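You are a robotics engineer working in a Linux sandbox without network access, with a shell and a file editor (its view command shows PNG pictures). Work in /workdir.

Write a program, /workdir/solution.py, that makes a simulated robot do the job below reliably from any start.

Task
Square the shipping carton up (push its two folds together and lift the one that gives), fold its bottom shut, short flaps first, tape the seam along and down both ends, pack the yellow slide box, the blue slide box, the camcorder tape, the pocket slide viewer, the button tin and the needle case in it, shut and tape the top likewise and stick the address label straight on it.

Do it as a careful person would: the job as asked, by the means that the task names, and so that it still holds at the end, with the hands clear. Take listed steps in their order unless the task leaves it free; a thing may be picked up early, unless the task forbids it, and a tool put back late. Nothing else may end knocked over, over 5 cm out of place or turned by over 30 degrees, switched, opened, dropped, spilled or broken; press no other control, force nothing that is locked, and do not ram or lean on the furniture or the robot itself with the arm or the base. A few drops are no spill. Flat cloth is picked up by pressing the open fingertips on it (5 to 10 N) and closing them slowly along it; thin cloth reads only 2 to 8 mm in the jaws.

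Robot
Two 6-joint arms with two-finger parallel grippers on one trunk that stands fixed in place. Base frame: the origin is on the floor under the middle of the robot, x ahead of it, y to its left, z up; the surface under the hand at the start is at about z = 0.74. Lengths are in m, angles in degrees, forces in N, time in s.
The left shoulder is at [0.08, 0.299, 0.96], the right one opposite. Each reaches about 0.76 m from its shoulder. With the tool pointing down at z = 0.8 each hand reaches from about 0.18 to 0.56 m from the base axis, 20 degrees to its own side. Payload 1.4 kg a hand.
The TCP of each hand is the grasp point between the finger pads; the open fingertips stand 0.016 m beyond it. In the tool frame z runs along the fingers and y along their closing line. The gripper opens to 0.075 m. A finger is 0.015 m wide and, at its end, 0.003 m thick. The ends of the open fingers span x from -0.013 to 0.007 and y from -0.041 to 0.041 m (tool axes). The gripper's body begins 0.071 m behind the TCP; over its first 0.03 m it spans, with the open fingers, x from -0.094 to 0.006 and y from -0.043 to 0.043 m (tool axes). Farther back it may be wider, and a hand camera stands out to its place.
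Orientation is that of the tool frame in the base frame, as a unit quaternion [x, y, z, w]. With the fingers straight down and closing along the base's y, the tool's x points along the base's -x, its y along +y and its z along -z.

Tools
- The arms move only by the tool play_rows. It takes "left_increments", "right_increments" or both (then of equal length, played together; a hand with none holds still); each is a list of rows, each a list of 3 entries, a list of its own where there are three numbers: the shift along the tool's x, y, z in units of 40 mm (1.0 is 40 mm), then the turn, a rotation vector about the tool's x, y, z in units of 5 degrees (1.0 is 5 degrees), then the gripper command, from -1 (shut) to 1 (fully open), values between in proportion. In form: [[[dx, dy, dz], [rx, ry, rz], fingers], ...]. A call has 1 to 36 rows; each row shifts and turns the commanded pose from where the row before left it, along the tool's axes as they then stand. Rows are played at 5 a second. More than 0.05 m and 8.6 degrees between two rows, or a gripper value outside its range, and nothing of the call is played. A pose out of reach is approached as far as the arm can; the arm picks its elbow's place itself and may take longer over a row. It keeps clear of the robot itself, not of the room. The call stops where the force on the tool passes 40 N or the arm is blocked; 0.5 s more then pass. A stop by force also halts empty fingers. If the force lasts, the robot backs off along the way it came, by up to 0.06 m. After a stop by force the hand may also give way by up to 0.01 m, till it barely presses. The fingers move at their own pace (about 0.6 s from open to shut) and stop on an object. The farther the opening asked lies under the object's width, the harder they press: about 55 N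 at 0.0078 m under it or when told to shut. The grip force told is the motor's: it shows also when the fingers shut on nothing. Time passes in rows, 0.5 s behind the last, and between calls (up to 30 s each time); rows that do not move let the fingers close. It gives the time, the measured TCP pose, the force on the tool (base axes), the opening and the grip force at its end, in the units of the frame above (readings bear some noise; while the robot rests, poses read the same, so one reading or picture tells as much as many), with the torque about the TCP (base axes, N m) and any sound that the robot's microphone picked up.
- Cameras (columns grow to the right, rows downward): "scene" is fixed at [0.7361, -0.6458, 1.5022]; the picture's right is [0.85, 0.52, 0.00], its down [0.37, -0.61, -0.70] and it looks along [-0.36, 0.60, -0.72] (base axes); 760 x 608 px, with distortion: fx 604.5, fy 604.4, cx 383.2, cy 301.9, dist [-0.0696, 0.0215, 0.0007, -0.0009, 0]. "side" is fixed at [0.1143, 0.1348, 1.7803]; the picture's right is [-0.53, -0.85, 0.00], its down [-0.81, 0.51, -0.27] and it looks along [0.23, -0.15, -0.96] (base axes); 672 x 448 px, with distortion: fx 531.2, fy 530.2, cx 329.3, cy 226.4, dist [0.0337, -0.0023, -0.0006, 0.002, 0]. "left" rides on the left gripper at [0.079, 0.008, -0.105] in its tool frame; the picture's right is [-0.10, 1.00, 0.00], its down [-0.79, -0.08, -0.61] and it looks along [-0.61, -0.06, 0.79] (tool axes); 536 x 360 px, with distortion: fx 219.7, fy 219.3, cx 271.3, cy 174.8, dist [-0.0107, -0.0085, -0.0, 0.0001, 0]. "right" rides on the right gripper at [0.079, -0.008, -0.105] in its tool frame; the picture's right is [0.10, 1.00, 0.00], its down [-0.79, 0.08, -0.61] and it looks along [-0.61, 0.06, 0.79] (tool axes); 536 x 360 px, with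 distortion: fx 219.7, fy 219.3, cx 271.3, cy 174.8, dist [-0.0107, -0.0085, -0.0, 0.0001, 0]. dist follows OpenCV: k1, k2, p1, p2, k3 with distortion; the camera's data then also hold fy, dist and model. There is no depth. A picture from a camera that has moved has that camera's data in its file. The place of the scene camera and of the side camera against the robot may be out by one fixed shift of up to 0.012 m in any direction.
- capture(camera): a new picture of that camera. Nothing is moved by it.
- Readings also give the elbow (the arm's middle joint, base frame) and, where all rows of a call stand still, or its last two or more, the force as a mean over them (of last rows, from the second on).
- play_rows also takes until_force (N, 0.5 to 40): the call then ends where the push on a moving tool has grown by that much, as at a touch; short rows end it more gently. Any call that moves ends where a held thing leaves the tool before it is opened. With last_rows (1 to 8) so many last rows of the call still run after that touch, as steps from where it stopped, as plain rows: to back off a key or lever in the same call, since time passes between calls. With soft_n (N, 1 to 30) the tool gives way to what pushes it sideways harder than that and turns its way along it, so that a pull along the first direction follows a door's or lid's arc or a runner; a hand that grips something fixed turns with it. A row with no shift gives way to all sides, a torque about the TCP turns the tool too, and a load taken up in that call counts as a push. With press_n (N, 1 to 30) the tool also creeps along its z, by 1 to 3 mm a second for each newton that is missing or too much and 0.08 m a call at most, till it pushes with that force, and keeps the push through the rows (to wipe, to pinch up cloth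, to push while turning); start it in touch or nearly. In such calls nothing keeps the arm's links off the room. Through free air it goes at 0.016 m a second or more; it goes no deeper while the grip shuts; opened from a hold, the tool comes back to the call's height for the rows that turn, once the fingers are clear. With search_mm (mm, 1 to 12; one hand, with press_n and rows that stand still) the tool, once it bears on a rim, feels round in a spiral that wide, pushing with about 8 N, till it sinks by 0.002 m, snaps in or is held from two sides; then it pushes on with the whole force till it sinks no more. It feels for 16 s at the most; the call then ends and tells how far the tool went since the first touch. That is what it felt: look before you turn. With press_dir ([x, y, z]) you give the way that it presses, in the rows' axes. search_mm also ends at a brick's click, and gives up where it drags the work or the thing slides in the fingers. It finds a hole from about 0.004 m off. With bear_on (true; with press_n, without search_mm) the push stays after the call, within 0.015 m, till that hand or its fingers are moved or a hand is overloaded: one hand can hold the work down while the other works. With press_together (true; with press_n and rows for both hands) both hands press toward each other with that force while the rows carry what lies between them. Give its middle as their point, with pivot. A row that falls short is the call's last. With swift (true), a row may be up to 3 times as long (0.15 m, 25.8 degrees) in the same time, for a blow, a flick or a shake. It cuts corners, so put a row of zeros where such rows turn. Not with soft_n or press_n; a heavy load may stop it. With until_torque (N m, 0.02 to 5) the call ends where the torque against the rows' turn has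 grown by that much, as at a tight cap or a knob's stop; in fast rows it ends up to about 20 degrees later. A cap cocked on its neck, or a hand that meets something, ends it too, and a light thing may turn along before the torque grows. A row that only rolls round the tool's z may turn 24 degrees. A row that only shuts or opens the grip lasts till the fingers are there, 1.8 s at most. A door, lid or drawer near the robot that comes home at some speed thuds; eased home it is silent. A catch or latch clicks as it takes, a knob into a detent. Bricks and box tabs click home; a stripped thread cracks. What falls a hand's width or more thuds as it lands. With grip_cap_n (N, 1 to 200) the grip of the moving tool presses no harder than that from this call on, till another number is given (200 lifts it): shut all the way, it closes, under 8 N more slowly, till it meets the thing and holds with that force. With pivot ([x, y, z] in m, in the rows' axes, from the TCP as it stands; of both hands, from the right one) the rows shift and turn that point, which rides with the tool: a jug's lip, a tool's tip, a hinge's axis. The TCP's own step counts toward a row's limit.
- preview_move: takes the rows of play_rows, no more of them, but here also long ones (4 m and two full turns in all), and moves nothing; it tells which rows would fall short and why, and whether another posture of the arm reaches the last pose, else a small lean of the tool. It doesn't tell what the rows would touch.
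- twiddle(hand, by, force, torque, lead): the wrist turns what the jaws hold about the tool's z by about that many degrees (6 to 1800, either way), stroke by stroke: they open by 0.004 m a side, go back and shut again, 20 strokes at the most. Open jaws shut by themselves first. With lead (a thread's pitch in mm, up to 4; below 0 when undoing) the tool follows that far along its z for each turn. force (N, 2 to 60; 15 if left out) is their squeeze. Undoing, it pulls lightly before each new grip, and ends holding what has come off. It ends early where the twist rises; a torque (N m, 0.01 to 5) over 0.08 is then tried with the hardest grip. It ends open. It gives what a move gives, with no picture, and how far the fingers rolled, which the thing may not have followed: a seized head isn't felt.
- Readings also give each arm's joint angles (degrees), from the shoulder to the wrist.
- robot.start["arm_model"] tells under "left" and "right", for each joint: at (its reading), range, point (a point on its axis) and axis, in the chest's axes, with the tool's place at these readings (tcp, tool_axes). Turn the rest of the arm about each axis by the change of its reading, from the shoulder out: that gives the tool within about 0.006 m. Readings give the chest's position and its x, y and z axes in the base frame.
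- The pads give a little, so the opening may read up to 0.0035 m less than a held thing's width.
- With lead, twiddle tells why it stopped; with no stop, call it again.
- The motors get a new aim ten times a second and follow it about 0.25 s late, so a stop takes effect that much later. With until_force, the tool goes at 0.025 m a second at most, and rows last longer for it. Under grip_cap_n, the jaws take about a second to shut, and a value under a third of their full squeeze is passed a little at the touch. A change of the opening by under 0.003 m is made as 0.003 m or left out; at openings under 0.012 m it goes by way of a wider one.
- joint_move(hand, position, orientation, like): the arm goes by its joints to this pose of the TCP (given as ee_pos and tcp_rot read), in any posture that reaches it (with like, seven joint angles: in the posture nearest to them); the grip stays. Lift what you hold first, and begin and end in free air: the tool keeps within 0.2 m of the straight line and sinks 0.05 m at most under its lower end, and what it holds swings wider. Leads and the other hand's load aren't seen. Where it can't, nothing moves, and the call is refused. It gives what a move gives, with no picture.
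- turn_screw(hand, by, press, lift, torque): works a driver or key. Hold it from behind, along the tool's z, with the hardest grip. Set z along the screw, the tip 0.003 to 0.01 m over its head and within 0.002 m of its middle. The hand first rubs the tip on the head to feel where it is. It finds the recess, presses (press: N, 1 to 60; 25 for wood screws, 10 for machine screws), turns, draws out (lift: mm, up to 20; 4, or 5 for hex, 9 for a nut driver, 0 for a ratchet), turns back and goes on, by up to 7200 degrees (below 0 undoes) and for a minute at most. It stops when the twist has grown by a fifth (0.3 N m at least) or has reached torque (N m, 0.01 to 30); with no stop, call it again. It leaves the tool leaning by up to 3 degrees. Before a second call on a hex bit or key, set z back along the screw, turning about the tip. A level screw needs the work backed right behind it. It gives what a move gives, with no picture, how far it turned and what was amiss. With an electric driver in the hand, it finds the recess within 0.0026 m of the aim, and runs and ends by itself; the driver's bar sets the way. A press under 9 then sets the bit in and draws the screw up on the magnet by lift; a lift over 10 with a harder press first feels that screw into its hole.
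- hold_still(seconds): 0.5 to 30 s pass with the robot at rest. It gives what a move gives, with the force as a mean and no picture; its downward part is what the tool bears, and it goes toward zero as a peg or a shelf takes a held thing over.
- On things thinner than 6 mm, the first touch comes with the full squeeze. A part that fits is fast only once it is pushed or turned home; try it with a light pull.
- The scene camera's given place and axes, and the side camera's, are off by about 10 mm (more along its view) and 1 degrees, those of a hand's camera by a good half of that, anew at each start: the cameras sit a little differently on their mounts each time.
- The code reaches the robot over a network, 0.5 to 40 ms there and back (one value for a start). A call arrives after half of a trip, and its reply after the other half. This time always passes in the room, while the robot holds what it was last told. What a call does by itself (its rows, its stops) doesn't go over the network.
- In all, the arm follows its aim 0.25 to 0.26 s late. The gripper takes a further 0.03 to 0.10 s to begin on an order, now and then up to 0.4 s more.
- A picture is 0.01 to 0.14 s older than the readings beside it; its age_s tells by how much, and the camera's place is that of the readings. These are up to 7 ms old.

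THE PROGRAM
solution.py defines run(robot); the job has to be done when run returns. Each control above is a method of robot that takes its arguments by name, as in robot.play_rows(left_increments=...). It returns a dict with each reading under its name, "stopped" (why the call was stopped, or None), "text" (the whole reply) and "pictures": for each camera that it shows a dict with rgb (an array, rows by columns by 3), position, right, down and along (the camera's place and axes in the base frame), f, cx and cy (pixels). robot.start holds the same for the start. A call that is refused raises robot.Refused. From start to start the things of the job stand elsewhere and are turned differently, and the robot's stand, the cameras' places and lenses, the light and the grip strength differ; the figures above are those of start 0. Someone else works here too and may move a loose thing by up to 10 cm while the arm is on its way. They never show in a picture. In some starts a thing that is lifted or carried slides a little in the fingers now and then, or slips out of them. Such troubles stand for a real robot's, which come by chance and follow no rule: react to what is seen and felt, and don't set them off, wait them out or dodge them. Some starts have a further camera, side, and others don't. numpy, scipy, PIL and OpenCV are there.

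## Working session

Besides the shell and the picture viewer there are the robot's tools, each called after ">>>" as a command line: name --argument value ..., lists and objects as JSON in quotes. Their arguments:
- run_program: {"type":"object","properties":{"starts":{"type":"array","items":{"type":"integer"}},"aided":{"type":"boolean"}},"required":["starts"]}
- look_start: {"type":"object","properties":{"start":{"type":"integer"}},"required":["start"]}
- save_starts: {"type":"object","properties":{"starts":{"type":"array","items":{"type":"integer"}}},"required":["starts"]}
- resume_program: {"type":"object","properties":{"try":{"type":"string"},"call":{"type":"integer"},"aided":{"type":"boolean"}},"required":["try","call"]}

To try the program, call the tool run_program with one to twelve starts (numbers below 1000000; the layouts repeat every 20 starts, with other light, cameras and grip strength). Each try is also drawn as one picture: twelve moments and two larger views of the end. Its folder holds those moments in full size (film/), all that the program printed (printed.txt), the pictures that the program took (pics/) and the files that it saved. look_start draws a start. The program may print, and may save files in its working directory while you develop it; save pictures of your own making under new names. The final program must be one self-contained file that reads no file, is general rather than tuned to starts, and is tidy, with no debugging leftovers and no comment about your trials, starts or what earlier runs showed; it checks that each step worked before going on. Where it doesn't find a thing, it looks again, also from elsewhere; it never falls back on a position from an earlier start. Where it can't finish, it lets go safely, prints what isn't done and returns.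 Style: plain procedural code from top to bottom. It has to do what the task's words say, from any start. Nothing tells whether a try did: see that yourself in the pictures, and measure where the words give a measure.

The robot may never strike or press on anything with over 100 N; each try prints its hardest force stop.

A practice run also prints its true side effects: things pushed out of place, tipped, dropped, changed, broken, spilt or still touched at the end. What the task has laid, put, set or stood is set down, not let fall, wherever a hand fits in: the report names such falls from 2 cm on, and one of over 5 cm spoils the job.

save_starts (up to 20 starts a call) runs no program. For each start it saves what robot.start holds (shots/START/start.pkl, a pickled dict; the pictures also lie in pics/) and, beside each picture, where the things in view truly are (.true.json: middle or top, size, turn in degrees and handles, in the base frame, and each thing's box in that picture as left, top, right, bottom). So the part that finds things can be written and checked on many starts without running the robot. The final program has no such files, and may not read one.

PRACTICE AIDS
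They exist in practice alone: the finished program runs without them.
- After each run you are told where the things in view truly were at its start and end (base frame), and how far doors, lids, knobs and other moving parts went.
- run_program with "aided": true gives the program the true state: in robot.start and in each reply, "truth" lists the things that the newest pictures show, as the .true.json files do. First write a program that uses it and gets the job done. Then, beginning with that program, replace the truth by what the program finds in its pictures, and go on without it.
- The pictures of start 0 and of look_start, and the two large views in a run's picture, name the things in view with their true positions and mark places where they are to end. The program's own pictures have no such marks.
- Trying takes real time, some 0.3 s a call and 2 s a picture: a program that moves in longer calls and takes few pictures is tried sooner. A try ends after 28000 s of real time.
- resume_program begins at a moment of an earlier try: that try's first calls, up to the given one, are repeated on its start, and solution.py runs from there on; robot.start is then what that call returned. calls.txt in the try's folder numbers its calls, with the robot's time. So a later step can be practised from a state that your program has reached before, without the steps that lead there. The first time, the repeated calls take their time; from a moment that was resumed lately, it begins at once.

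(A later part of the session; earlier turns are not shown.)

```bash
cd /workdir && cat src/job.py
```

```text
# ---------------------------------------------------------------- small moves

def drawn_back(T, by):
    return T @ frame([0, 0, -by])


def height(hand):
    return apply(pose(hand), S['contact'][hand])[2]


def hover(hand, name, above, grip):
    """Go over the thing, and follow it if it has been moved meanwhile."""
    for _ in range(4):
        before = S['things'][name]
        travel(hand, above(before), grip)
        there = S['goal'][hand]
        if distance(before, find(name, hand))[0] < 0.02 and distance(there, S['goal'][hand])[0] < 0.01:
            del S['solids'][name]
            return S['things'][name]
    raise Failed(f'the {name} cannot be made out')


def take_flap(hand, before, hold):
    S['contact'][hand] = np.zeros(3)
    travel(hand, before, opening(0.04))
    go(hand, hold, speed=0.08, exact=True)
    fingers(hand, SHUT)
    note('take')  #D
    require(0.0008 < width(hand) < 0.008, 'the hand did not get hold of a flap')


def let_go(hand, *way, gap=0.03):
    fingers(hand, opening(gap))
    relax(hand)
    go(hand, list(way) or drawn_back(S['goal'][hand], 0.06), speed=0.12)


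# ---------------------------------------------------------------- squaring the carton up

def press_down(hand, T, force):
    go(hand, T, speed=0.03)
    go(hand, T, push={hand: -force * Z}, least=3)
    return height(hand)


def lift_fold(flat, sweep):
    """Pin the lower wall by the strip of its flap that shows, push the right fold toward it and lift that fold."""
    S['contact'] = {'left': vec(0.006, 0.003, 0.016), 'right': vec(0, -0.0375, 0.016)}
    floor = dict.fromkeys(HANDS, BOARD)
    slant = turn(X, -np.interp(flat[1, 3], [-0.1, 0.08], [48, 25])) @ aim(0, -8)

    def pin(x, z):
        return flat @ tip([x, -0.012, floor['left'] + z], slant, S['contact']['left'])

    def pad(y, z, lean):
        return flat @ tip([0.111, y, floor['right'] + z], turn(X, lean) @ aim(), S['contact']['right'])

    travel('left', pin(0.143, 0.035), SHUT)
    travel('right', pad(-0.266, 0.07, 8), OPEN)
    first, flat = flat, find_flat(flat)
    if distance(first, flat)[0] > 0.015:
        return flat
    settle(HANDS, 0.002)
    go('right', pad(-0.267, 0.02, 8), speed=0.1, exact=True)
    floor['right'] = press_down('right', pad(-0.267, 0, 9), 4)
    floor['left'] = press_down('left', pin(0.143, 0), 16)
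    go('left', pin(0.143, 0), least=2)
    for x in (0.141, 0.137, 0.132, 0.127, 0.122, 0.118, 0.115):
        track({'left': pin(x, sweep)})
        print('sweep', x, apply(inverse(flat) @ pose('left'), S['contact']['left']) - floor['left'] * Z)  #D
    rise = press_down('left', pin(0.113, 0.002), 16) - floor['left']
    print('rise', round(rise, 4), apply(inverse(flat) @ pose('left'), S['contact']['left']), floor)  #D
    for y in (-0.258, -0.252, -0.247, -0.243, -0.241, -0.24, -0.24, -0.24):
        track({'right': pad(y, 0.002, 17)}, most=7)
        if pushing('right')[1] > 4:
            break
    note('pin', 'left', 'scene')  #D
    if rise < 0.0055 and pushing('right')[1] > 3:
        relax('right')
        arc = [(a, -0.107 - 0.147 * np.cos(np.radians(a)), 0.147 * np.sin(np.radians(a)) - 0.003)
               for a in (2, 6, 12, 20, 30, 40, 50, 58)]
        for a, y, z in arc:
            move({'left': S['goal']['left'], 'right': pad(y, z, min(28, 15 + a))}, speed=0.05, least=3,
                 push={'left': [-1, -5, -16], 'right': [0, 5 if a < 3 else 7, 0]})
        note('lifted', 'scene')  #D
        move({'left': S['goal']['left'], 'right': [pad(y - 0.006, z, 28) for _, y, z in arc[:2:-1]]}, speed=0.06,
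             push={'left': [0, 0, -16]})
    relax('right')
    go('right', [shifted(S['goal']['right'], 0, -0.018, 0.004), pad(-0.275, 0.11, 10)], speed=0.1)
    go('left', S['goal']['left'], least=3)
    relax('left')
    go('left', [pin(0.125, 0.02), pin(0.125, 0.09)], speed=0.1)
    raise_frame(BOARD - 0.001 - min(np.mean(list(floor.values())), floor['left'] + 0.001))
    return flat


def square_up(flat):
    """Open the flat carton into a tube that lies on its front wall."""
    S['skew'] = -88
    for sweep in (0.0075, 0.0075, 0.009, 0.0065, 0.008):
        flat = find_flat(lift_fold(flat, sweep))
        if S['skew'] > -80:
            mark('open')  #D
            return push_folds(flat)
    raise Failed('the flat carton would not open')


def push_folds(flat):
    """Push the two folds together and past square, so that the creases keep the tube open."""
    S['contact'] = dict.fromkeys(HANDS, TIP)
    away = vec(0.07, -np.clip(flat[1, 3], 0.08, 0.145))

    def both(a, slack=0.0):
        share = 1 if slack else np.clip((a - 25) / 60, 0, 1)
        x, y = away * share
        c, s = np.cos(np.radians(a)), np.sin(np.radians(a))
        out, up = max(0.15 * c, 0.122 * c), min(0.15 * s - 0.016, 0.122 * s)
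        leans = 50 if slack else np.interp(a, [40, 120], [10, 50]), np.interp(a, [15, 60], [8, 0])
        return {'left': flat @ tip([x, y + 0.116 + slack / 2, BOARD + 0.0015], turn(X, -leans[0]) @ aim(0, 8 * share)),
                'right': flat @ tip([x, y - 0.118 - out - slack, BOARD + up], turn(X, leans[1]) @ aim(0, 15 * share))}

    beside = {hand: shifted(both(15)[hand], 0, 0.008 * SIDE[hand], 0.001) for hand in HANDS}
    move({hand: shifted(beside[hand], 0, 0, 0.08) for hand in HANDS}, grip=dict.fromkeys(HANDS, SHUT))
    settle(HANDS, 0.002)
    move(beside, speed=0.08)
    note('beside', 'scene')  #D
    for a in (25, 35, 50, 65, 85, 105, 127):
        move(both(a), speed=0.07, push={'left': [0, -3, -2], 'right': [0, 3, -a / 50]}, least=3)
    S['reply'] = S['robot'].hold_still(seconds=4)
    note('over', 'scene')  #D
    move({hand: [both(a, 0.004)[hand] for a in range(125, 60, -10)] for hand in HANDS}, speed=0.06)
    for hand in HANDS:
        relax(hand)
    move({'left': [shifted(S['goal']['left'], 0, 0.015, 0.03), shifted(S['goal']['left'], 0, 0.03, 0.16)],
          'right': shifted(S['goal']['right'], 0, -0.1, 0.06)}, speed=0.15)
    S['skew'] = -5
    set_carton(flat @ frame([*away, ON_SIDE], LYING))
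    find_carton({}, *HANDS, doubt=10)
    require(abs(S['skew']) < 25, 'the carton did not stay square')


def stand_up(goal):
    """Take the lying carton by its upper flap and stand it on its far end."""
    aside = crease('back', S['skew']) @ inverse(HINGES['back'])
    C = S['carton'] @ aside
    hold, edge = frame([0.01, WIDE, 0.105], aim(0, 45)), apply(C, [0, -WIDE, BOARD - goal[2, 3]])

    def tipped(a):
        return frame(edge, turn(C[:3, 0], -a)) @ frame(-edge) @ C

    first = frame((C @ hold)[:3, 3], (tipped(26) @ hold)[:3, :3])
    S['contact']['left'] = np.zeros(3)
    S['solids']['carton'] = (C @ frame([-0.02, 0, 0]), (0.13, WIDE, HIGH + FLAP))
    before = shifted(first, C[:3, :3] @ vec(-0.025, 0, 0.04))
    travel('right', PARK['right'])
    travel('left', shifted(before, 0.01, 0, 0.065), opening(0.07))
    go('left', [shifted(before, 0, 0, 0.045), before, first], speed=0.06)
    go('left', tipped(26) @ hold, opening(0.008), speed=0.08)
    fingers('left', SHUT)
    note('tipped', 'scene', 'left')  #D
    require(0.0008 < width('left') < 0.008, 'the hand did not get hold of the lying carton')
    halfway = frame([*(C[:2, 3] + goal[:2, 3]) / 2, tipped(60)[2, 3] + 0.01], tipped(60)[:3, :3])
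    go('left', [halfway @ hold, shifted(goal, 0, 0, 0.02) @ hold], speed=0.1, spin=30, exact=True)
    go('left', shifted(goal, 0, 0, -0.001) @ hold, speed=0.03)
    let_go('left')
    set_carton(goal @ inverse(aside))


def turn_over():
    """Pinch the carton's ends near its front wall, so that it swings onto its back as it is lifted."""
    C = S['carton']
    S['contact'] = dict.fromkeys(HANDS, TIP)
    slant = {'left': aim(30, 50, -45), 'right': aim(125, 58, 40)}

    def pinch(T, out=0.0):
        return {h: T @ tip([-SIDE[h] * (0.116 + out), 0, 0], slant[h]) for h in HANDS}

    def carry(T, force=7, **options):
        move(pinch(T), push={h: force * SIDE[h] * T[:3, 0] for h in HANDS}, **options)

    axle = C @ frame([0, -0.052, -0.012])
    down = placed(0.39, S['bay'], ON_SIDE + 0.052, -85)
    for hand in HANDS:
        travel(hand, shifted(pinch(axle, 0.035)[hand], 0, 0, 0.02), SHUT)
    move(pinch(axle, 0.01), speed=0.08)
    settle(HANDS, 0.002)
    carry(axle, least=4)
    note('pinched', 'scene')  #D
    carry(shifted(between(axle, down, 0.3), -0.01, 0, 0.065), speed=0.08)
    note('hung', 'scene')  #D
    carry(shifted(down, -0.02, 0, 0.04), speed=0.08)
    carry(shifted(down, 0, 0, -0.002), speed=0.05)
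    note('laid', 'scene')  #D
    carry(down, 0, least=3)
    move({h: [pinch(down, 0.03)[h], shifted(pinch(down, 0.05)[h], 0, 0, 0.06)] for h in HANDS}, speed=0.1)
    set_carton(down @ frame([0, 0, -0.052], turn(X, 90)) @ frame([0, 0, -0.012]))


# ---------------------------------------------------------------- folding the flaps

def fold_short(hand, R, along, most):
    """Fold the short flap on the hand's side well in, while the other hand holds the front flap."""
    mate = HANDS[hand == 'left']
    S['contact'][hand] = TIP

    def on(a, out=0.004):
        point = [np.interp(a, [40, 110], [along, along / 2]), -out, 0.057]
        return tip(apply(flap(hand, a), point), S['carton'][:3, :3] @ R)

    travel(hand, shifted(on(0, 0.045), 0, 0, 0.01), SHUT)
    go(hand, on(0, 0.025), speed=0.08, exact=True)
    for a in (0, 15, 35, 60, 85, most):
        force = min(5.5, 2.5 + a / 5) * flap(hand, a)[:3, 1]
        move({hand: on(a), mate: S['goal'][mate]}, push={hand: force, mate: force * [-1, -1, 0]}, speed=0.07, least=2)
        a in (15, 60, most) and note(f'{hand}{a}', 'scene')  #D
    S['reply'] = S['robot'].hold_still(seconds=3)
    move({hand: [on(85, 0.006), on(55, 0.008), shifted(on(40, 0.01), 0, 0, 0.045)], mate: S['goal'][mate]}, speed=0.1)


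def end_of(name, a):
    """The left hand's hold on the end of a long flap."""
    way = 1 if name == 'front' else -1
    return flap(name, a) @ frame([-0.092 * way, 0, 0.052], aim(90 - 90 * way, 67 if name == 'front' else 55))


def fold_shorts(near):
    hold = frame([-0.05, 0, 0.057], aim(0, 45))
    take_flap('left', drawn_back(flap('front') @ hold, 0.06), flap('front') @ hold)
    set_carton(near)
    go('left', flap('front') @ hold, speed=0.06)
    find_carton({}, 'right')
    fold_short('right', aim(90, 6), -0.053, 108)
    find_carton({'right': 58}, 'right')
    hold = flap('front', -5) @ frame([0.085, 0, 0.048], aim(180, 10))
    beside = shifted(hold, S['carton'][:3, :3] @ vec(0.06, 0, 0.015))
    take_flap('right', beside, hold)
    let_go('left')
    fold_short('left', aim(-10, 40, -15), 0.03, 100)
    find_carton({'left': 58, 'right': 58}, 'left')
    take_flap('left', drawn_back(end_of('front', 0), 0.06), end_of('front', 0))
    let_go('right', beside)


def start_long(far):
    """The right hand lies along both short flaps, or the first long one would jam on their edges."""
    def iron(z):
        return S['carton'] @ tip([-0.058, 0.017, z], aim(180, 40, 180), [-0.007, 0, 0.016])

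    find_carton({'left': 58, 'right': 58}, 'right')
    S['contact']['right'] = vec(-0.05, 0, -0.027)
    travel('right', iron(0.135), SHUT)
    go('right', iron(0.088), speed=0.08, exact=True)
    go('right', iron(0.042), push={'right': -4 * Z}, speed=0.05)
    note('iron', 'scene', 'left')  #D
    bend('front', (14, 28, 46), 5)
    relax('right')
    go('right', [iron(0.075), S['carton'] @ tip([-0.04, 0.02, 0.15], aim(155, 45, 160))], speed=0.1)
    set_carton(far)
    go('left', end_of('front', 46), push={'left': -2 * Z}, speed=0.06)


def bend(name, angles, force):
    """Fold the long flap that the left hand holds, bearing down so that the carton does not tip."""
    go('left', [end_of(name, a) for a in angles], push={'left': -force * Z}, spin=25)
    note(f'{name}{angles[-1]}', 'scene')  #D


def fold_long():
    """The right fingertips keep the front flap down on the short ones while the back flap is folded over them."""
    def on_front(a, out=0.004):
        return tip(apply(flap('front', a), [0.04, -out, 0.057]), S['carton'][:3, :3] @ aim(90, 35))

    S['contact']['right'] = TIP
    travel('right', on_front(46, 0.05))
    find_carton({'left': 88, 'right': 88, 'front': 44}, 'right')
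    bend('front', (46,), 7)
    bend('front', (58, 72), 8)
    go('right', shifted(on_front(70), 0, 0, 0.012), speed=0.08, exact=True)
    go('right', on_front(70), speed=0.04)
    move({'left': S['goal']['left'], 'right': on_front(78)}, push={'right': -13 * Z}, least=5)
    note('shared', 'scene')  #D
    let_go('left', gap=0.018)
    note('alone', 'scene')  #D
    go('right', on_front(90, 0.002), push={'right': -15 * Z}, speed=0.02)
    find_carton({'left': 90, 'right': 90, 'front': 84}, 'left')
    take_flap('left', drawn_back(end_of('back', 0), 0.06), end_of('back', 0))
    bend('back', (14, 28, 46), 6)
    bend('back', (58, 72), 8)
    S['reply'] = S['robot'].hold_still(seconds=6)
    bend('back', (55, 40), 0)
    let_go('left', gap=0.025)
    go('right', [on_front(65), on_front(55, 0.02)], speed=0.08)
    S['contact']['left'] = TIP
    set_carton(S['carton'], 0.11)
    travel('right', PARK['right'])
    travel('left', on_seam(0.13), OPEN)
    find_carton({'left': 88, 'right': 88, 'front': 50, 'back': 40}, *HANDS)
    go('left', on_seam(0.1), speed=0.08, exact=True)
    go('left', on_seam(0.082), speed=0.04)
    go('left', on_seam(0.049), push={'left': -22 * Z}, speed=0.02)
    note('seam', 'scene')  #D
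    find_carton(dict.fromkeys(HINGES, 90), *HANDS)


def on_seam(z):
    """The open left hand with a finger over each long flap."""
    return S['carton'] @ tip([-0.075, 0, z], aim(0, np.interp(S['carton'][1, 3], [-0.13, -0.05], [30, 20])))


# ---------------------------------------------------------------- taping

def take_gun(hold):
    G = hover('right', 'tape gun', lambda G: shifted(G @ hold, 0, 0, 0.09), opening(0.056))
    go('right', shifted(G @ hold, 0, 0, 0.012), speed=0.08, exact=True)
    go('right', G @ hold, speed=0.03)
    fingers('right', SHUT)
    require(0.016 < width('right') < 0.026, 'the hand did not get hold of the tape gun')
    hold_gun(hold)
    go('right', shifted(G @ hold, 0, 0, 0.04), speed=0.08)
    return G


def hold_gun(hold):
    S['gun hold'] = hold
    S['load']['right'] = 5 * Z, apply(inverse(hold), [0.02, 0, 0])
    S['contact']['right'] = apply(inverse(hold), ROLLER)
    S['carried']['right'] = np.c_[apply(inverse(hold), GUN_BALLS[:, :3]), GUN_BALLS[:, 3]]


def lay_gun(G):
    hold = G @ S['gun hold']
    go('right', [shifted(hold, 0, 0, 0.04), shifted(hold, 0, 0, 0.01)], speed=0.1)
    S['load']['right'] = np.zeros(3), np.zeros(3)
    go('right', hold, speed=0.03)
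    del S['carried']['right']
    let_go('right', shifted(hold, 0, 0, 0.08), gap=0.05)
    set_thing('tape gun', G)


def shift_gun(goal):
    """Move the gun over the table, turning it where it lay at first, clear of the label."""
    G = take_gun(TURNING_GRIP)
    aside = S['gun aside']
    go('right', placed(aside[0, 3], S['gun home'][1, 3], G[2, 3] + 0.04, heading(aside)) @ TURNING_GRIP, speed=0.12)
    lay_gun(goal)


def tape_seam():
    """One strip: up the right end, along the seam and down the left end, where the blade cuts it."""
    def gun(x, z, dip):
        R = turn(Y, dip) @ turn(X, 90)
        return S['carton'] @ frame(vec(x, 0, z) - R @ ROLLER, R) @ S['gun hold']

    def roll(steps, force):
        for step in steps:
            track({'right': gun(*step)}, push={'right': S['carton'][:3, :3] @ force}, speed=0.06, most=6)
            rolled(step)  #D

    shut = dict.fromkeys(HINGES, 90)
    set_carton(S['carton'], HIGH)
    G = take_gun(TAPING_GRIP)
    go('right', shifted(G @ TAPING_GRIP, 0, 0, 0.15), speed=0.12)
    swing({'right': gun(0.19, 0.04, 105)}, speed=0.15, spin=30)
    hold_gun(find_gun_in_hand())
    find_carton(shut, 'left', 'right')
    go('right', gun(0.138, 0, 106), speed=0.08, exact=True)
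    mark('gun')  #D
    roll([(0.124, z, 108) for z in (-0.002, 0.008, 0.02, 0.032, 0.042)], -6 * X)
    roll([(0.123, 0.052, 108)], -2 * X)
    roll([(0.119, 0.064, 105), (0.112, 0.066, 105)], 0 * X)
    roll([(x, 0.062, 100) for x in (0.108, 0.098, 0.088, 0.072, 0.055, 0.035)], -5 * Z)
    note('cells', 'scene')  #D

    # The tape now keeps the flaps shut, and the left hand holds the carton from beside the seam.
    edge = S['carton'] @ tip([-0.06, 0.052, 0.05], aim(-50, 48, -40))
    go('left', on_seam(0.05), least=3)
    go('left', [on_seam(0.075), shifted(edge, 0, 0, 0.025)], SHUT, speed=0.1, exact=True)
    go('left', edge, push={'left': -4 * Z}, speed=0.05)
    go('left', edge, push={'left': -18 * Z}, least=4)
    note('edge', 'scene')  #D
    roll([(x, 0.062, np.interp(x, [-0.06, 0.035], [35, 100])) for x in np.arange(0.02, -0.112, -0.016)], -5 * Z)
    roll([(-0.117, 0.064, 35), (-0.127, 0.056, 35), (-0.128, 0.047, 35)], 0 * X)
    roll([(-0.124, z, 33) for z in (0.044, 0.034, 0.022, 0.01, 0.002)], 6 * X)
    note('wall2', 'scene')  #D
    roll([(-0.124, 0.002, dip) for dip in (42, 50, 58)], 6 * X)
    relax('right')
    go('right', gun(-0.15, 0.004, 40), speed=0.06)
    go('left', edge, least=4)
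    go('left', shifted(edge, 0, 0, 0.04), speed=0.1)
    mark('taped')  #D
    travel('left', PARK['left'], OPEN)
    go('right', [gun(-0.15, 0.1, 40), gun(0.02, 0.1, 90), gun(0.19, 0.1, 105)], speed=0.15)
    swing({'right': shifted(S['gun aside'] @ S['gun hold'], 0, 0, 0.15)}, speed=0.15, spin=30)
    hold_gun(find_gun_in_hand())
    lay_gun(S['gun aside'])
    find_carton(shut, 'right')
```

```bash
cd /workdir && cat src/model.py src/find.py exp/j1.py
```

```text
# ---------------------------------------------------------------- the things of the job

BOARD = 0.749
TIP = vec(0, 0, 0.016)

# The carton's frame is in its middle, with x along the seam and z toward the flaps in hand.
LONG, WIDE, HIGH, FLAP = 0.11, 0.075, 0.048, 0.075
HINGES = {'left': frame([-LONG, 0, 0.044], turn(Z, -90)), 'right': frame([LONG, 0, 0.044], turn(Z, 90)),
          'front': frame([0, -WIDE, HIGH]), 'back': frame([0, WIDE, HIGH], turn(Z, 180))}
ON_FLAPS, ON_SIDE, ON_BOTTOM = BOARD + 0.124, BOARD + 0.077, BOARD + 0.05
LYING = np.array([-Y, Z, -X]).T

# The gun's frame has x from the handle to the nose and z out of its upper side.
ROLLER = vec(0.141, -0.050, 0)
TURNING_GRIP = frame([-0.045, -0.0176, 0], aim(0, 0))
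TAPING_GRIP = frame([-0.041, -0.0176, 0], aim(0, 0, 180))
GUN_BALLS = np.array([(x, -0.0176, 0, 0.02) for x in (-0.138, -0.105, -0.075)]
                     + [(0.038, 0.01, 0, 0.053), (0.12, -0.035, 0, 0.032)])

# Sizes of the goods in the order of packing, each with its place: row, the hand's lean, and what it is laid on.
GOODS = {'pocket slide viewer': ((0.056, 0.060, 0.034), 1, 36, None),
         'button tin': ((0.054, 0.054, 0.026), -1, 36, None),
         'yellow slide box': ((0.075, 0.054, 0.030), 1, 8, None),
         'blue slide box': ((0.075, 0.054, 0.030), -1, 8, None),
         'camcorder tape': ((0.075, 0.053, 0.018), 0.6, 8, 'yellow slide box'),
         'needle case': ((0.080, 0.030, 0.020), -1, 8, 'blue slide box')}


def crease(name, skew):
    """Frame of a flap's crease when the short walls are off square by the skew, the front wall staying put."""
    T = HINGES[name]
    aside = (turn(Z, skew) @ Y - Y) * (T[1, 3] + WIDE)
    return frame(T[:3, 3] + aside, turn(Z, skew * (name in HANDS)) @ T[:3, :3])


def flap(name, angle=0):
    """Frame of a flap folded in by the angle: x along its crease, y out of its inner face."""
    return S['carton'] @ crease(name, S['skew']) @ frame([0, 0, 0], turn(X, -angle))


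def heading(T):
    return angle_of(T[1, 0], T[0, 0])


def placed(x, y, z, yaw):
    return frame([x, y, z], turn(Z, yaw))


def rectangle(x0, x1, y0, y1, z):
    return np.array([[x0, y0, z], [x1, y0, z], [x1, y1, z], [x0, y1, z]])


def carton_faces(skew, upper, lower):
    """Walls and flaps of the carton, with the upper flaps folded in the order of HINGES and the lower ones alike."""
    faces = []
    for name, fold in zip(HINGES, upper):
        T, w = crease(name, skew), WIDE if name in HANDS else LONG
        card = rectangle(0.002 - w, w - 0.002, 0, FLAP, 0.002)
        faces += [apply(T, rectangle(-w, w, -2 * T[2, 3], 0, 0.002) @ turn(X, -90)),
                  apply(T, card @ turn(X, fold - 90)), apply(T, card @ turn(X, lower - 90)) * [1, 1, -1]]
    return faces


def flat_faces():
    """The upper side of the flat carton, in a frame on the floor under the middle of its lower long wall."""
    faces = [rectangle(*x, *y, 0) for h, y in ((0.044, (-0.038, 0.108)), (HIGH, (-0.258, -0.042)))
             for x in ((h, h + FLAP), (-h - FLAP, -h), (-h, h))]
    return [face + np.outer(BOARD + np.interp(face[:, 1], [-0.04, 0.11], [0.012, 0.007]), Z) for face in faces]


def disc(x, y, z, radius):
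    return vec(x, y, z) + turn(Z, np.arange(0, 360, 20)) @ (1.015 * radius * X)


def labelled(size, colour, a, b):
    x, y, z = np.array(size) / 2
    return [(rectangle(-x, x, -y, y, z), colour), (rectangle(-a, a, -b, b, z), PAPER)]


# The upper sides of the things, in the colours that they have beside such wood.
WOOD, PAPER, RED, SLATE = (178, 140, 94), (222, 215, 198), (195, 75, 68), (68, 68, 68)
LOOKS = {'yellow slide box': labelled((0.075, 0.054, 0.030), (235, 195, 65), 0.03, 0.015),
         'blue slide box': labelled((0.075, 0.054, 0.030), (65, 90, 145), 0.03, 0.015),
         'camcorder tape': labelled((0.075, 0.053, 0.018), SLATE, 0.0305, 0.015),
         'needle case': labelled((0.080, 0.030, 0.020), (72, 118, 72), 0.033, 0.0085),
         'button tin': [(disc(0, 0, 0.013, 0.027), (170, 62, 58)), (disc(0, 0, 0.013, 0.0205), PAPER)],
         'pocket slide viewer': [(rectangle(-0.028, 0.028, -0.03, 0.03, 0.017), PAPER),
                                 (rectangle(-0.021, 0.021, -0.023, 0.008, 0.017), (55, 58, 60)),
                                 (rectangle(-0.026, 0.026, 0.0175, 0.0205, 0.017), SLATE)],
         'tape gun': [(disc(0.038, 0.01, 0.024, 0.053), (205, 135, 65)), (disc(0.038, 0.01, 0.024, 0.0365), RED),
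                      (rectangle(-0.153, -0.02, -0.0286, -0.0066, 0.0135), RED), (disc(0.141, -0.05, 0.025, 0.012), SLATE)],
         'address label': [(rectangle(-0.025, 0.083, -0.058, 0.058, 0), (85, 85, 85)),
                           (rectangle(-0.057, 0.057, -0.038, 0.038, 0), (235, 230, 225))]}
LEVELS = {name: BOARD + size[2] / 2 for name, (size, *_) in GOODS.items()} | {'tape gun': 0.778, 'address label': 0.824}
BULK = ({name: (np.eye(4), vec(*size) / 2) for name, (size, *_) in GOODS.items()}
        | {'tape gun': (np.eye(4), (0.154, 0.063, 0.029)), 'address label': (frame([0.013, 0, -0.04]), (0.07, 0.058, 0.04))})


# ---------------------------------------------------------------- fitting shapes to pictures

def clear_of(picture, spheres):
    """Mask of the pixels that the balls leave free."""
    rows, columns = picture['rgb'].shape[:2]
    pixels = np.stack(np.meshgrid(np.arange(2, columns, 4), np.arange(2, rows, 4)), -1)
    rays = bearings(picture, pixels) @ picture['T'][:3, :3].T
    free = np.ones(len(rays), bool)
    for middles, radii in spheres:
        to = middles - picture['T'][:3, 3]
        beyond = (to * to).sum(1) - radii ** 2
        free &= (rays @ to[beyond > 0].T < np.sqrt(beyond[beyond > 0])).all(1)
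    free = cv2.erode(free.reshape(pixels.shape[:2]).astype(np.uint8), np.ones((3, 3), np.uint8))
    return cv2.resize(free, (columns, rows), interpolation=cv2.INTER_NEAREST)


def tones(rgb):
    """Lightness and two hues, in which shade and colour cast are mere shifts."""
    return np.log(np.asarray(rgb, np.float32) + 20) @ np.float32([[0.33, 1.5, 0], [0.34, -1.5, 1.5], [0.33, 0, -1.5]])


def prepared(picture):
    """The picture with its tones and with the mask of what the arms leave free."""
    picture = dict(picture, T=camera_place(picture, S['offset'], S['mount']))
    arms = [balls(h, picture['joints'][h] + S['offset'][h], picture['gaps'][h]) for h in HANDS]
    return dict(picture, tones=cv2.GaussianBlur(tones(picture['rgb']), (0, 0), 0.7), clear=clear_of(picture, arms))


def views(*hands):
    return [prepared(look(camera)) for camera in ('scene', *hands)]


def hidden(faces, eye, points):
    behind, rays = np.zeros(len(points), bool), points - eye
    for face in faces:
        sides = np.roll(face, -1, 0) - face
        normal = unit(np.cross(sides[0], sides[1]))
        share = (face[0] - eye) @ normal / (rays @ normal + 1e-12)
        inward = np.cross(normal, sides) / np.linalg.norm(sides, axis=1, keepdims=True)
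        within = (eye + share[:, None] * rays) @ inward.T - (face * inward).sum(1)
        behind |= (within > 0).all(1) & (share > 0) & ((1 - share) * np.linalg.norm(rays, axis=1) > 0.004)
    return behind


def ticks(faces):
    """Matrices that make of the faces' corners the two ends of short pieces of their sides."""
    sizes = [len(face) for face in faces]
    corners, first = np.vstack(faces), np.eye(sum(sizes))
    second = first[np.concatenate([np.roll(np.arange(end - n, end), -1) for n, end in zip(sizes, np.cumsum(sizes))])]
    lines = [np.linspace(a, b, int(np.linalg.norm((b - a) @ corners) / 0.018) + 2) for a, b in zip(first, second)]
    return np.vstack([line[:-1] for line in lines]), np.vstack([line[1:] for line in lines])


def edges_beside(picture, a, b, reach):
    """How well the picture shows an edge at 61 steps across each piece from a to b, and the steps in pixels."""
    u, v = project(picture, a), project(picture, b)
    scale = picture['f'] / apply(inverse(picture['T']), a)[:, 2:]
    step = (v - u)[:, ::-1] * [1, -1] / np.linalg.norm(v - u, axis=1, keepdims=True) * scale * reach / 30
    pixels = np.linspace(u, v, 8, axis=1)[:, 1:-1, None] + np.arange(-32, 33)[:, None] * step[:, None, None]
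    across = cv2.remap(picture['tones'], pixels.reshape(-1, 65, 2).astype(np.float32), None, cv2.INTER_CUBIC,
                       borderMode=cv2.BORDER_REPLICATE).reshape(-1, 6, 65, 3).mean(1)
    slope = np.linalg.norm(across[:, 2:] - across[:, :-2], axis=2) / (2 * scale * reach / 30)
    crest = (slope[:, 1:-1] > slope[:, 2:]) & (slope[:, 1:-1] >= slope[:, :-2])
    return crest * (slope ** 2 / (slope ** 2 + 0.04 ** 2))[:, 1:-1], step


def fit(shape, spread, pictures, reaches=(0.03, 0.012, 0.006), guess=0):
    """The changes, of about the given spread, by which the shape's faces lie best on the pictures' edges."""
    spread, x, chance = np.array(spread, float), np.zeros(len(spread)), np.random.default_rng(0)
    first, second = ticks(shape(guess + x))
    for reach in reaches:
        faces = shape(guess + x * spread)
        a, b = first @ np.vstack(faces), second @ np.vstack(faces)
        middles = (a + b) / 2
        moved = (first + second) / 2 @ [np.vstack(shape(guess + (x + 0.01 * e) * spread)) for e in np.eye(len(x))]
        tables, slopes, weights = [], [], []
        for p in pictures:
            seen = np.all([sample(p, end[None], p['clear'])[0] for end in (a, b)], 0)
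            seen &= ~hidden(faces, p['T'][:3, 3], middles) & (np.linalg.norm(project(p, a) - project(p, b), axis=1) > 2)
            if seen.any():
                table, step = edges_beside(p, a[seen], b[seen], reach)
                shifts = project(p, moved[:, seen]) - project(p, middles[seen])
                tables.append(table)
                slopes.append(100 * (shifts * step).sum(2) / (step * step).sum(1))
                weights.append(np.minimum(1, 0.25 / np.linalg.norm(middles[seen] - p['T'][:3, 3], axis=1)))
        if not tables:
            return guess + x * spread, 0.0
        table, slopes, weights = np.vstack(tables), np.hstack(slopes), np.concatenate(weights)
        near = np.exp(-0.5 * ((np.arange(-40, 41)[:, None] - np.arange(-30, 31)) / (2 + 0.018 / reach)) ** 2)
        table = (table[:, None] * near).max(2) * weights[:, None] / (weights.sum() + 3)
        best = x[None]
        for size in np.geomspace(1.3, 0.08, 12) * reach / reaches[0]:
            steps = chance.normal(0, size, (500, len(x))) * (chance.random((500, len(x))) < 0.5)
            tried = np.vstack([best, best[chance.integers(len(best), size=500)] + steps])
            support = table[np.arange(len(table)), np.clip((tried - x) @ slopes + 40.5, 0, 80).astype(int)].sum(1)
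            order = np.argsort(0.002 * (tried ** 2).sum(1) - support)[:25]
            best = tried[order]
        x = best[0]
    return guess + x * spread, support[order[0]]


def seek(shape, spread, pictures, shifts):
    """The best fit from among many first guesses of the place."""
    rough = [fit(shape, spread, pictures, (0.03,), np.r_[shift[:2], np.zeros(len(spread) - 2)]) for shift in shifts]
    rough.sort(key=lambda found: -found[1])
    return max((fit(shape, spread, pictures, guess=by) for by, _ in rough[:4]), key=lambda found: found[1])


def nudged(T, by):
    """The frame shifted by three lengths and turned about the vertical."""
    return frame(T[:3, 3] + by[:3], turn(Z, by[3]) @ T[:3, :3])


def rigid(faces, T):
    return lambda by: [apply(nudged(T, by), face) for face in faces]


def spot(name, pictures, area):
    """Where in the area the thing's colours fit best, as seen from above, and how well."""
    faces, colours = zip(*LOOKS[name])
    plan = grid(*area, LEVELS[name] + faces[0][0, 2], 0.003)
    seen, total = 0, 1e-9
    for p in pictures:
        rays = p['T'][:3, 3] - plan
        weight = sample(p, plan, p['clear']) * (rays[..., 2] ** 4 * p['f'] / np.linalg.norm(rays, axis=2) ** 5) ** 2
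        seen, total = seen + weight[..., None] * (sample(p, plan, p['tones']) - S['wood'][p['name']]), total + weight
    seen = (seen / total[..., None]).astype(np.float32)
    half, found = int(np.linalg.norm(np.vstack(faces)[:, :2], axis=1).max() / 0.003) + 3, []
    for yaw in range(-180, 180, 10):
        paint = np.full((8 * half + 4, 8 * half + 4, 3), WOOD, np.uint8)
        for face, colour in zip(faces, colours):
            cv2.fillConvexPoly(paint, (4 * half + 2 - (face @ turn(Z, yaw).T)[:, 1::-1] / 0.00075).astype(np.int32), colour)
        pattern = tones(cv2.resize(paint, None, fx=0.25, fy=0.25, interpolation=cv2.INTER_AREA)) - tones(WOOD)
        cover = cv2.dilate((abs(pattern).max(2) > 0.01).astype(np.float32), np.ones((3, 3)))
        alike = sum(cv2.filter2D(seen[..., k], -1, pattern[..., k]) for k in range(3))
        alike *= 2 / (cv2.filter2D((seen * seen).sum(2), -1, cover) + (pattern * pattern).sum())
        found.append((alike.max(), *plan.reshape(-1, 3)[alike.argmax(), :2], LEVELS[name], yaw))
    return placed(*max(found)[1:]), max(found)[0]


# ---------------------------------------------------------------- finding the things

BENCH = (0.08, 0.7, -0.82, 0.72)
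ROUND_ABOUT = grid(-0.1, 0.09, -0.1, 0.09, 0, 0.045).reshape(-1, 3)


def set_thing(name, T):
    S['things'][name] = T
    S['solids'][name] = T @ BULK[name][0], BULK[name][1]


def locate(name, pictures, area=BENCH):
    """Note where the pictures show the thing, and tell whether they do."""
    T, score = spot(name, pictures, area)
    by, support = fit(rigid([face for face, _ in LOOKS[name]], T), (0.004, 0.004, 0.002, 6), pictures, (0.012, 0.006))
    saw(name, pictures, nudged(T, by), score, support)  #D
    if score > 0.55:
        set_thing(name, nudged(T, by))
    return score > 0.55


def find(name, hand):
    """Look for the thing round its last place; failing that, all over the bench and from elsewhere."""
    x, y = S['things'][name][:2, 3]
    if not locate(name, views(hand), (x - 0.22, x + 0.22, y - 0.22, y + 0.22)):
        require(locate(name, look_round(hand)), f'the {name} is nowhere to be seen')
    return S['things'][name]


def look_round(hand):
    pictures = []
    for T in (frame([0.33, 0.42 * SIDE[hand], 1.0], aim(0, 8)), frame([0.38, 0.2 * SIDE[hand], 1.02], aim(0, 10)), PARK[hand]):
        travel(hand, T)
        pictures += views(hand)
    return pictures


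def find_all(pictures):
    """Find the things in the survey's pictures, and give the flat carton's frame."""
    pictures, wood = [prepared(p) for p in pictures if p['name'] != 'side'], grid(0.17, 0.55, -0.45, 0.35, BOARD, 0.01)
    S['wood'] = {name: np.median(np.vstack([sample(p, wood, p['tones'])[sample(p, wood, p['clear']) > 0]
                                            for p in pictures if p['name'] == name]), 0) for name in ('scene', *HANDS)}
    for name in LOOKS:
        hand = 'left' if name in GOODS else 'right'
        require(locate(name, [p for p in pictures if p['name'] in (hand, 'scene')]) or locate(name, look_round(hand)),
                f'the {name} is nowhere to be seen')
    shape, spread = rigid(flat_faces(), np.eye(4)), (0.015, 0.015, 0.002, 2)
    by, _ = seek(shape, spread, pictures[::4], grid(0.28, 0.35, -0.2, 0.3, 0, 0.035).reshape(-1, 3))
    by, support = fit(shape, spread, pictures, (0.012, 0.006), by)
    saw('flat', pictures[-1:], placed(*by), support)  #D
    require(support > 0.22, 'the flat carton is nowhere to be seen')
    return placed(by[0], by[1], 0, by[3])


def find_flat(flat):
    """The frame of the carton that lies flat or a little open; its skew is noted."""
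    pictures = views(*HANDS)

    def shape(by):
        lift = np.sin(np.radians(abs(by[4]))) * Z + (1 - np.cos(np.radians(by[4]))) * Y
        return [apply(nudged(flat, by), face + np.outer(np.minimum(LONG - face[:, 1], 2 * WIDE), lift))
                for face in flat_faces()]

    spread = (0.012, 0.012, 0.002, 3, 5)
    by, support = max((fit(shape, spread, pictures, guess=vec(0, 0, 0, 0, a)) for a in (1, 16)), key=lambda f: f[1])
    if support < 0.25:
        by, support = max((by, support), seek(shape, spread, pictures, ROUND_ABOUT), key=lambda f: f[1])
    S['skew'] = abs(by[4]) - 88
    seen_flat(pictures, shape(by), by, support)  #D
    return nudged(flat, by[:4] * [1, 1, 0, 1])


def set_carton(C, reach=HIGH + FLAP):
    S['carton'] = C
    S['solids']['carton'] = (C @ frame([0, 0, (reach - HIGH - FLAP) / 2]), (LONG, WIDE, (reach + HIGH + FLAP) / 2))


def find_carton(folds, *hands, doubt=4):
    """Note the carton's place and skew, and give its flaps' folds; those that are expected are passed in."""
    C, pictures, upper = S['carton'], views(*hands), vec(*[folds.get(name, 0) for name in HINGES])
    spread = [0.015, 0.015, 0.002, 7, 0.3 if S['turned'] else doubt, *np.where((upper > 5) & (upper < 85), 10, 3)]

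    def shape(by):
        return [apply(nudged(C, by), face) for face in carton_faces(S['skew'] + by[4], upper + by[5:], 90 * S['turned'])]

    by, support = fit(shape, spread, pictures)
    if support < 0.38:
        far, better = seek(shape, spread, pictures, ROUND_ABOUT)
        print('    seek', by, support, far, better)  #D
        by = far if better > support + 0.06 else by
    S['skew'] += by[4]
    set_carton(nudged(C, by[:4] * [1, 1, 0, 1]), HIGH + FLAP * np.cos(np.radians(upper.min())))
    seen_carton(pictures, C, by, upper, support)  #D
    return dict(zip(HINGES, upper + by[5:]))


def find_gun_in_hand():
    """The hand's hold on the gun, which may have slid and swung between the pads."""
    del S['carried']['right']
    H, faces = pose('right'), [face for face, _ in LOOKS['tape gun']]

    def slid(by):
        return frame(by[:3], turn([0, by[3], by[4]], 1)) @ inverse(S['gun hold'])

    pictures = [prepared(look('right'))]
    by, support = fit(lambda by: [apply(H @ slid(by), face) for face in faces], (0.005, 0.001, 0.004, 4, 1), pictures)
    seen_gun(pictures, H @ slid(by), by, support)  #D
    return inverse(slid(by))
def s_cal():
    pics=survey(); pickle.dump(pics,open('survey.pkl','wb')); print(calibrate(pics)); t=time.process_time()
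    S['flat']=flat=find_all(pics); cx,cy=flat[:2,3]; S['turned']=0; print('cpu',time.process_time()-t)
    S['gun home']=S['things']['tape gun']
    S['solids']['wall']=(frame([0.3,cy+0.65,1]),(1,0.1,1))
    S['bay']=float(np.clip(-0.065,cy-0.225,cy-0.015)); y=S['bay']-0.315
    S['gun aside']=placed(0.255,y,0.778,angle_of(y+0.255,0.2)+98)
def s_tube(): square_up(S['flat'])
def s_stood():
    stand_up(placed(0.35,max(S['bay'],S['gun home'][1,3]+0.24),ON_FLAPS,-62))
def s_aside():
    shift_gun(S['gun aside']); find_carton({},'left','right')
def s_shorts(): fold_shorts(placed(0.34,S['bay'],ON_FLAPS,-62))
def s_started(): start_long(placed(0.43,S['bay']-0.01,ON_FLAPS,-46))
def s_folded(): fold_long()
def s_taped(): tape_seam()
def s_lying(): turn_over(); S['turned']=1; S['skew']=0; find_carton({},'left','right')
def s_upright(): stand_up(placed(0.335,S['bay'],ON_BOTTOM,-60)); find_carton({},'left')
def run(robot):
    st=start(robot); names=[n[2:] for n in globals() if n.startswith('s_')]
    try:
        for n in names[names.index(st)+1 if st else 0:names.index(LAST)+1]:
            globals()['s_'+n](); check(n)
    except Failed as e:
        import traceback; say('FAILED',n,e); print(traceback.format_exc()); note('failed','scene','left','right')
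```

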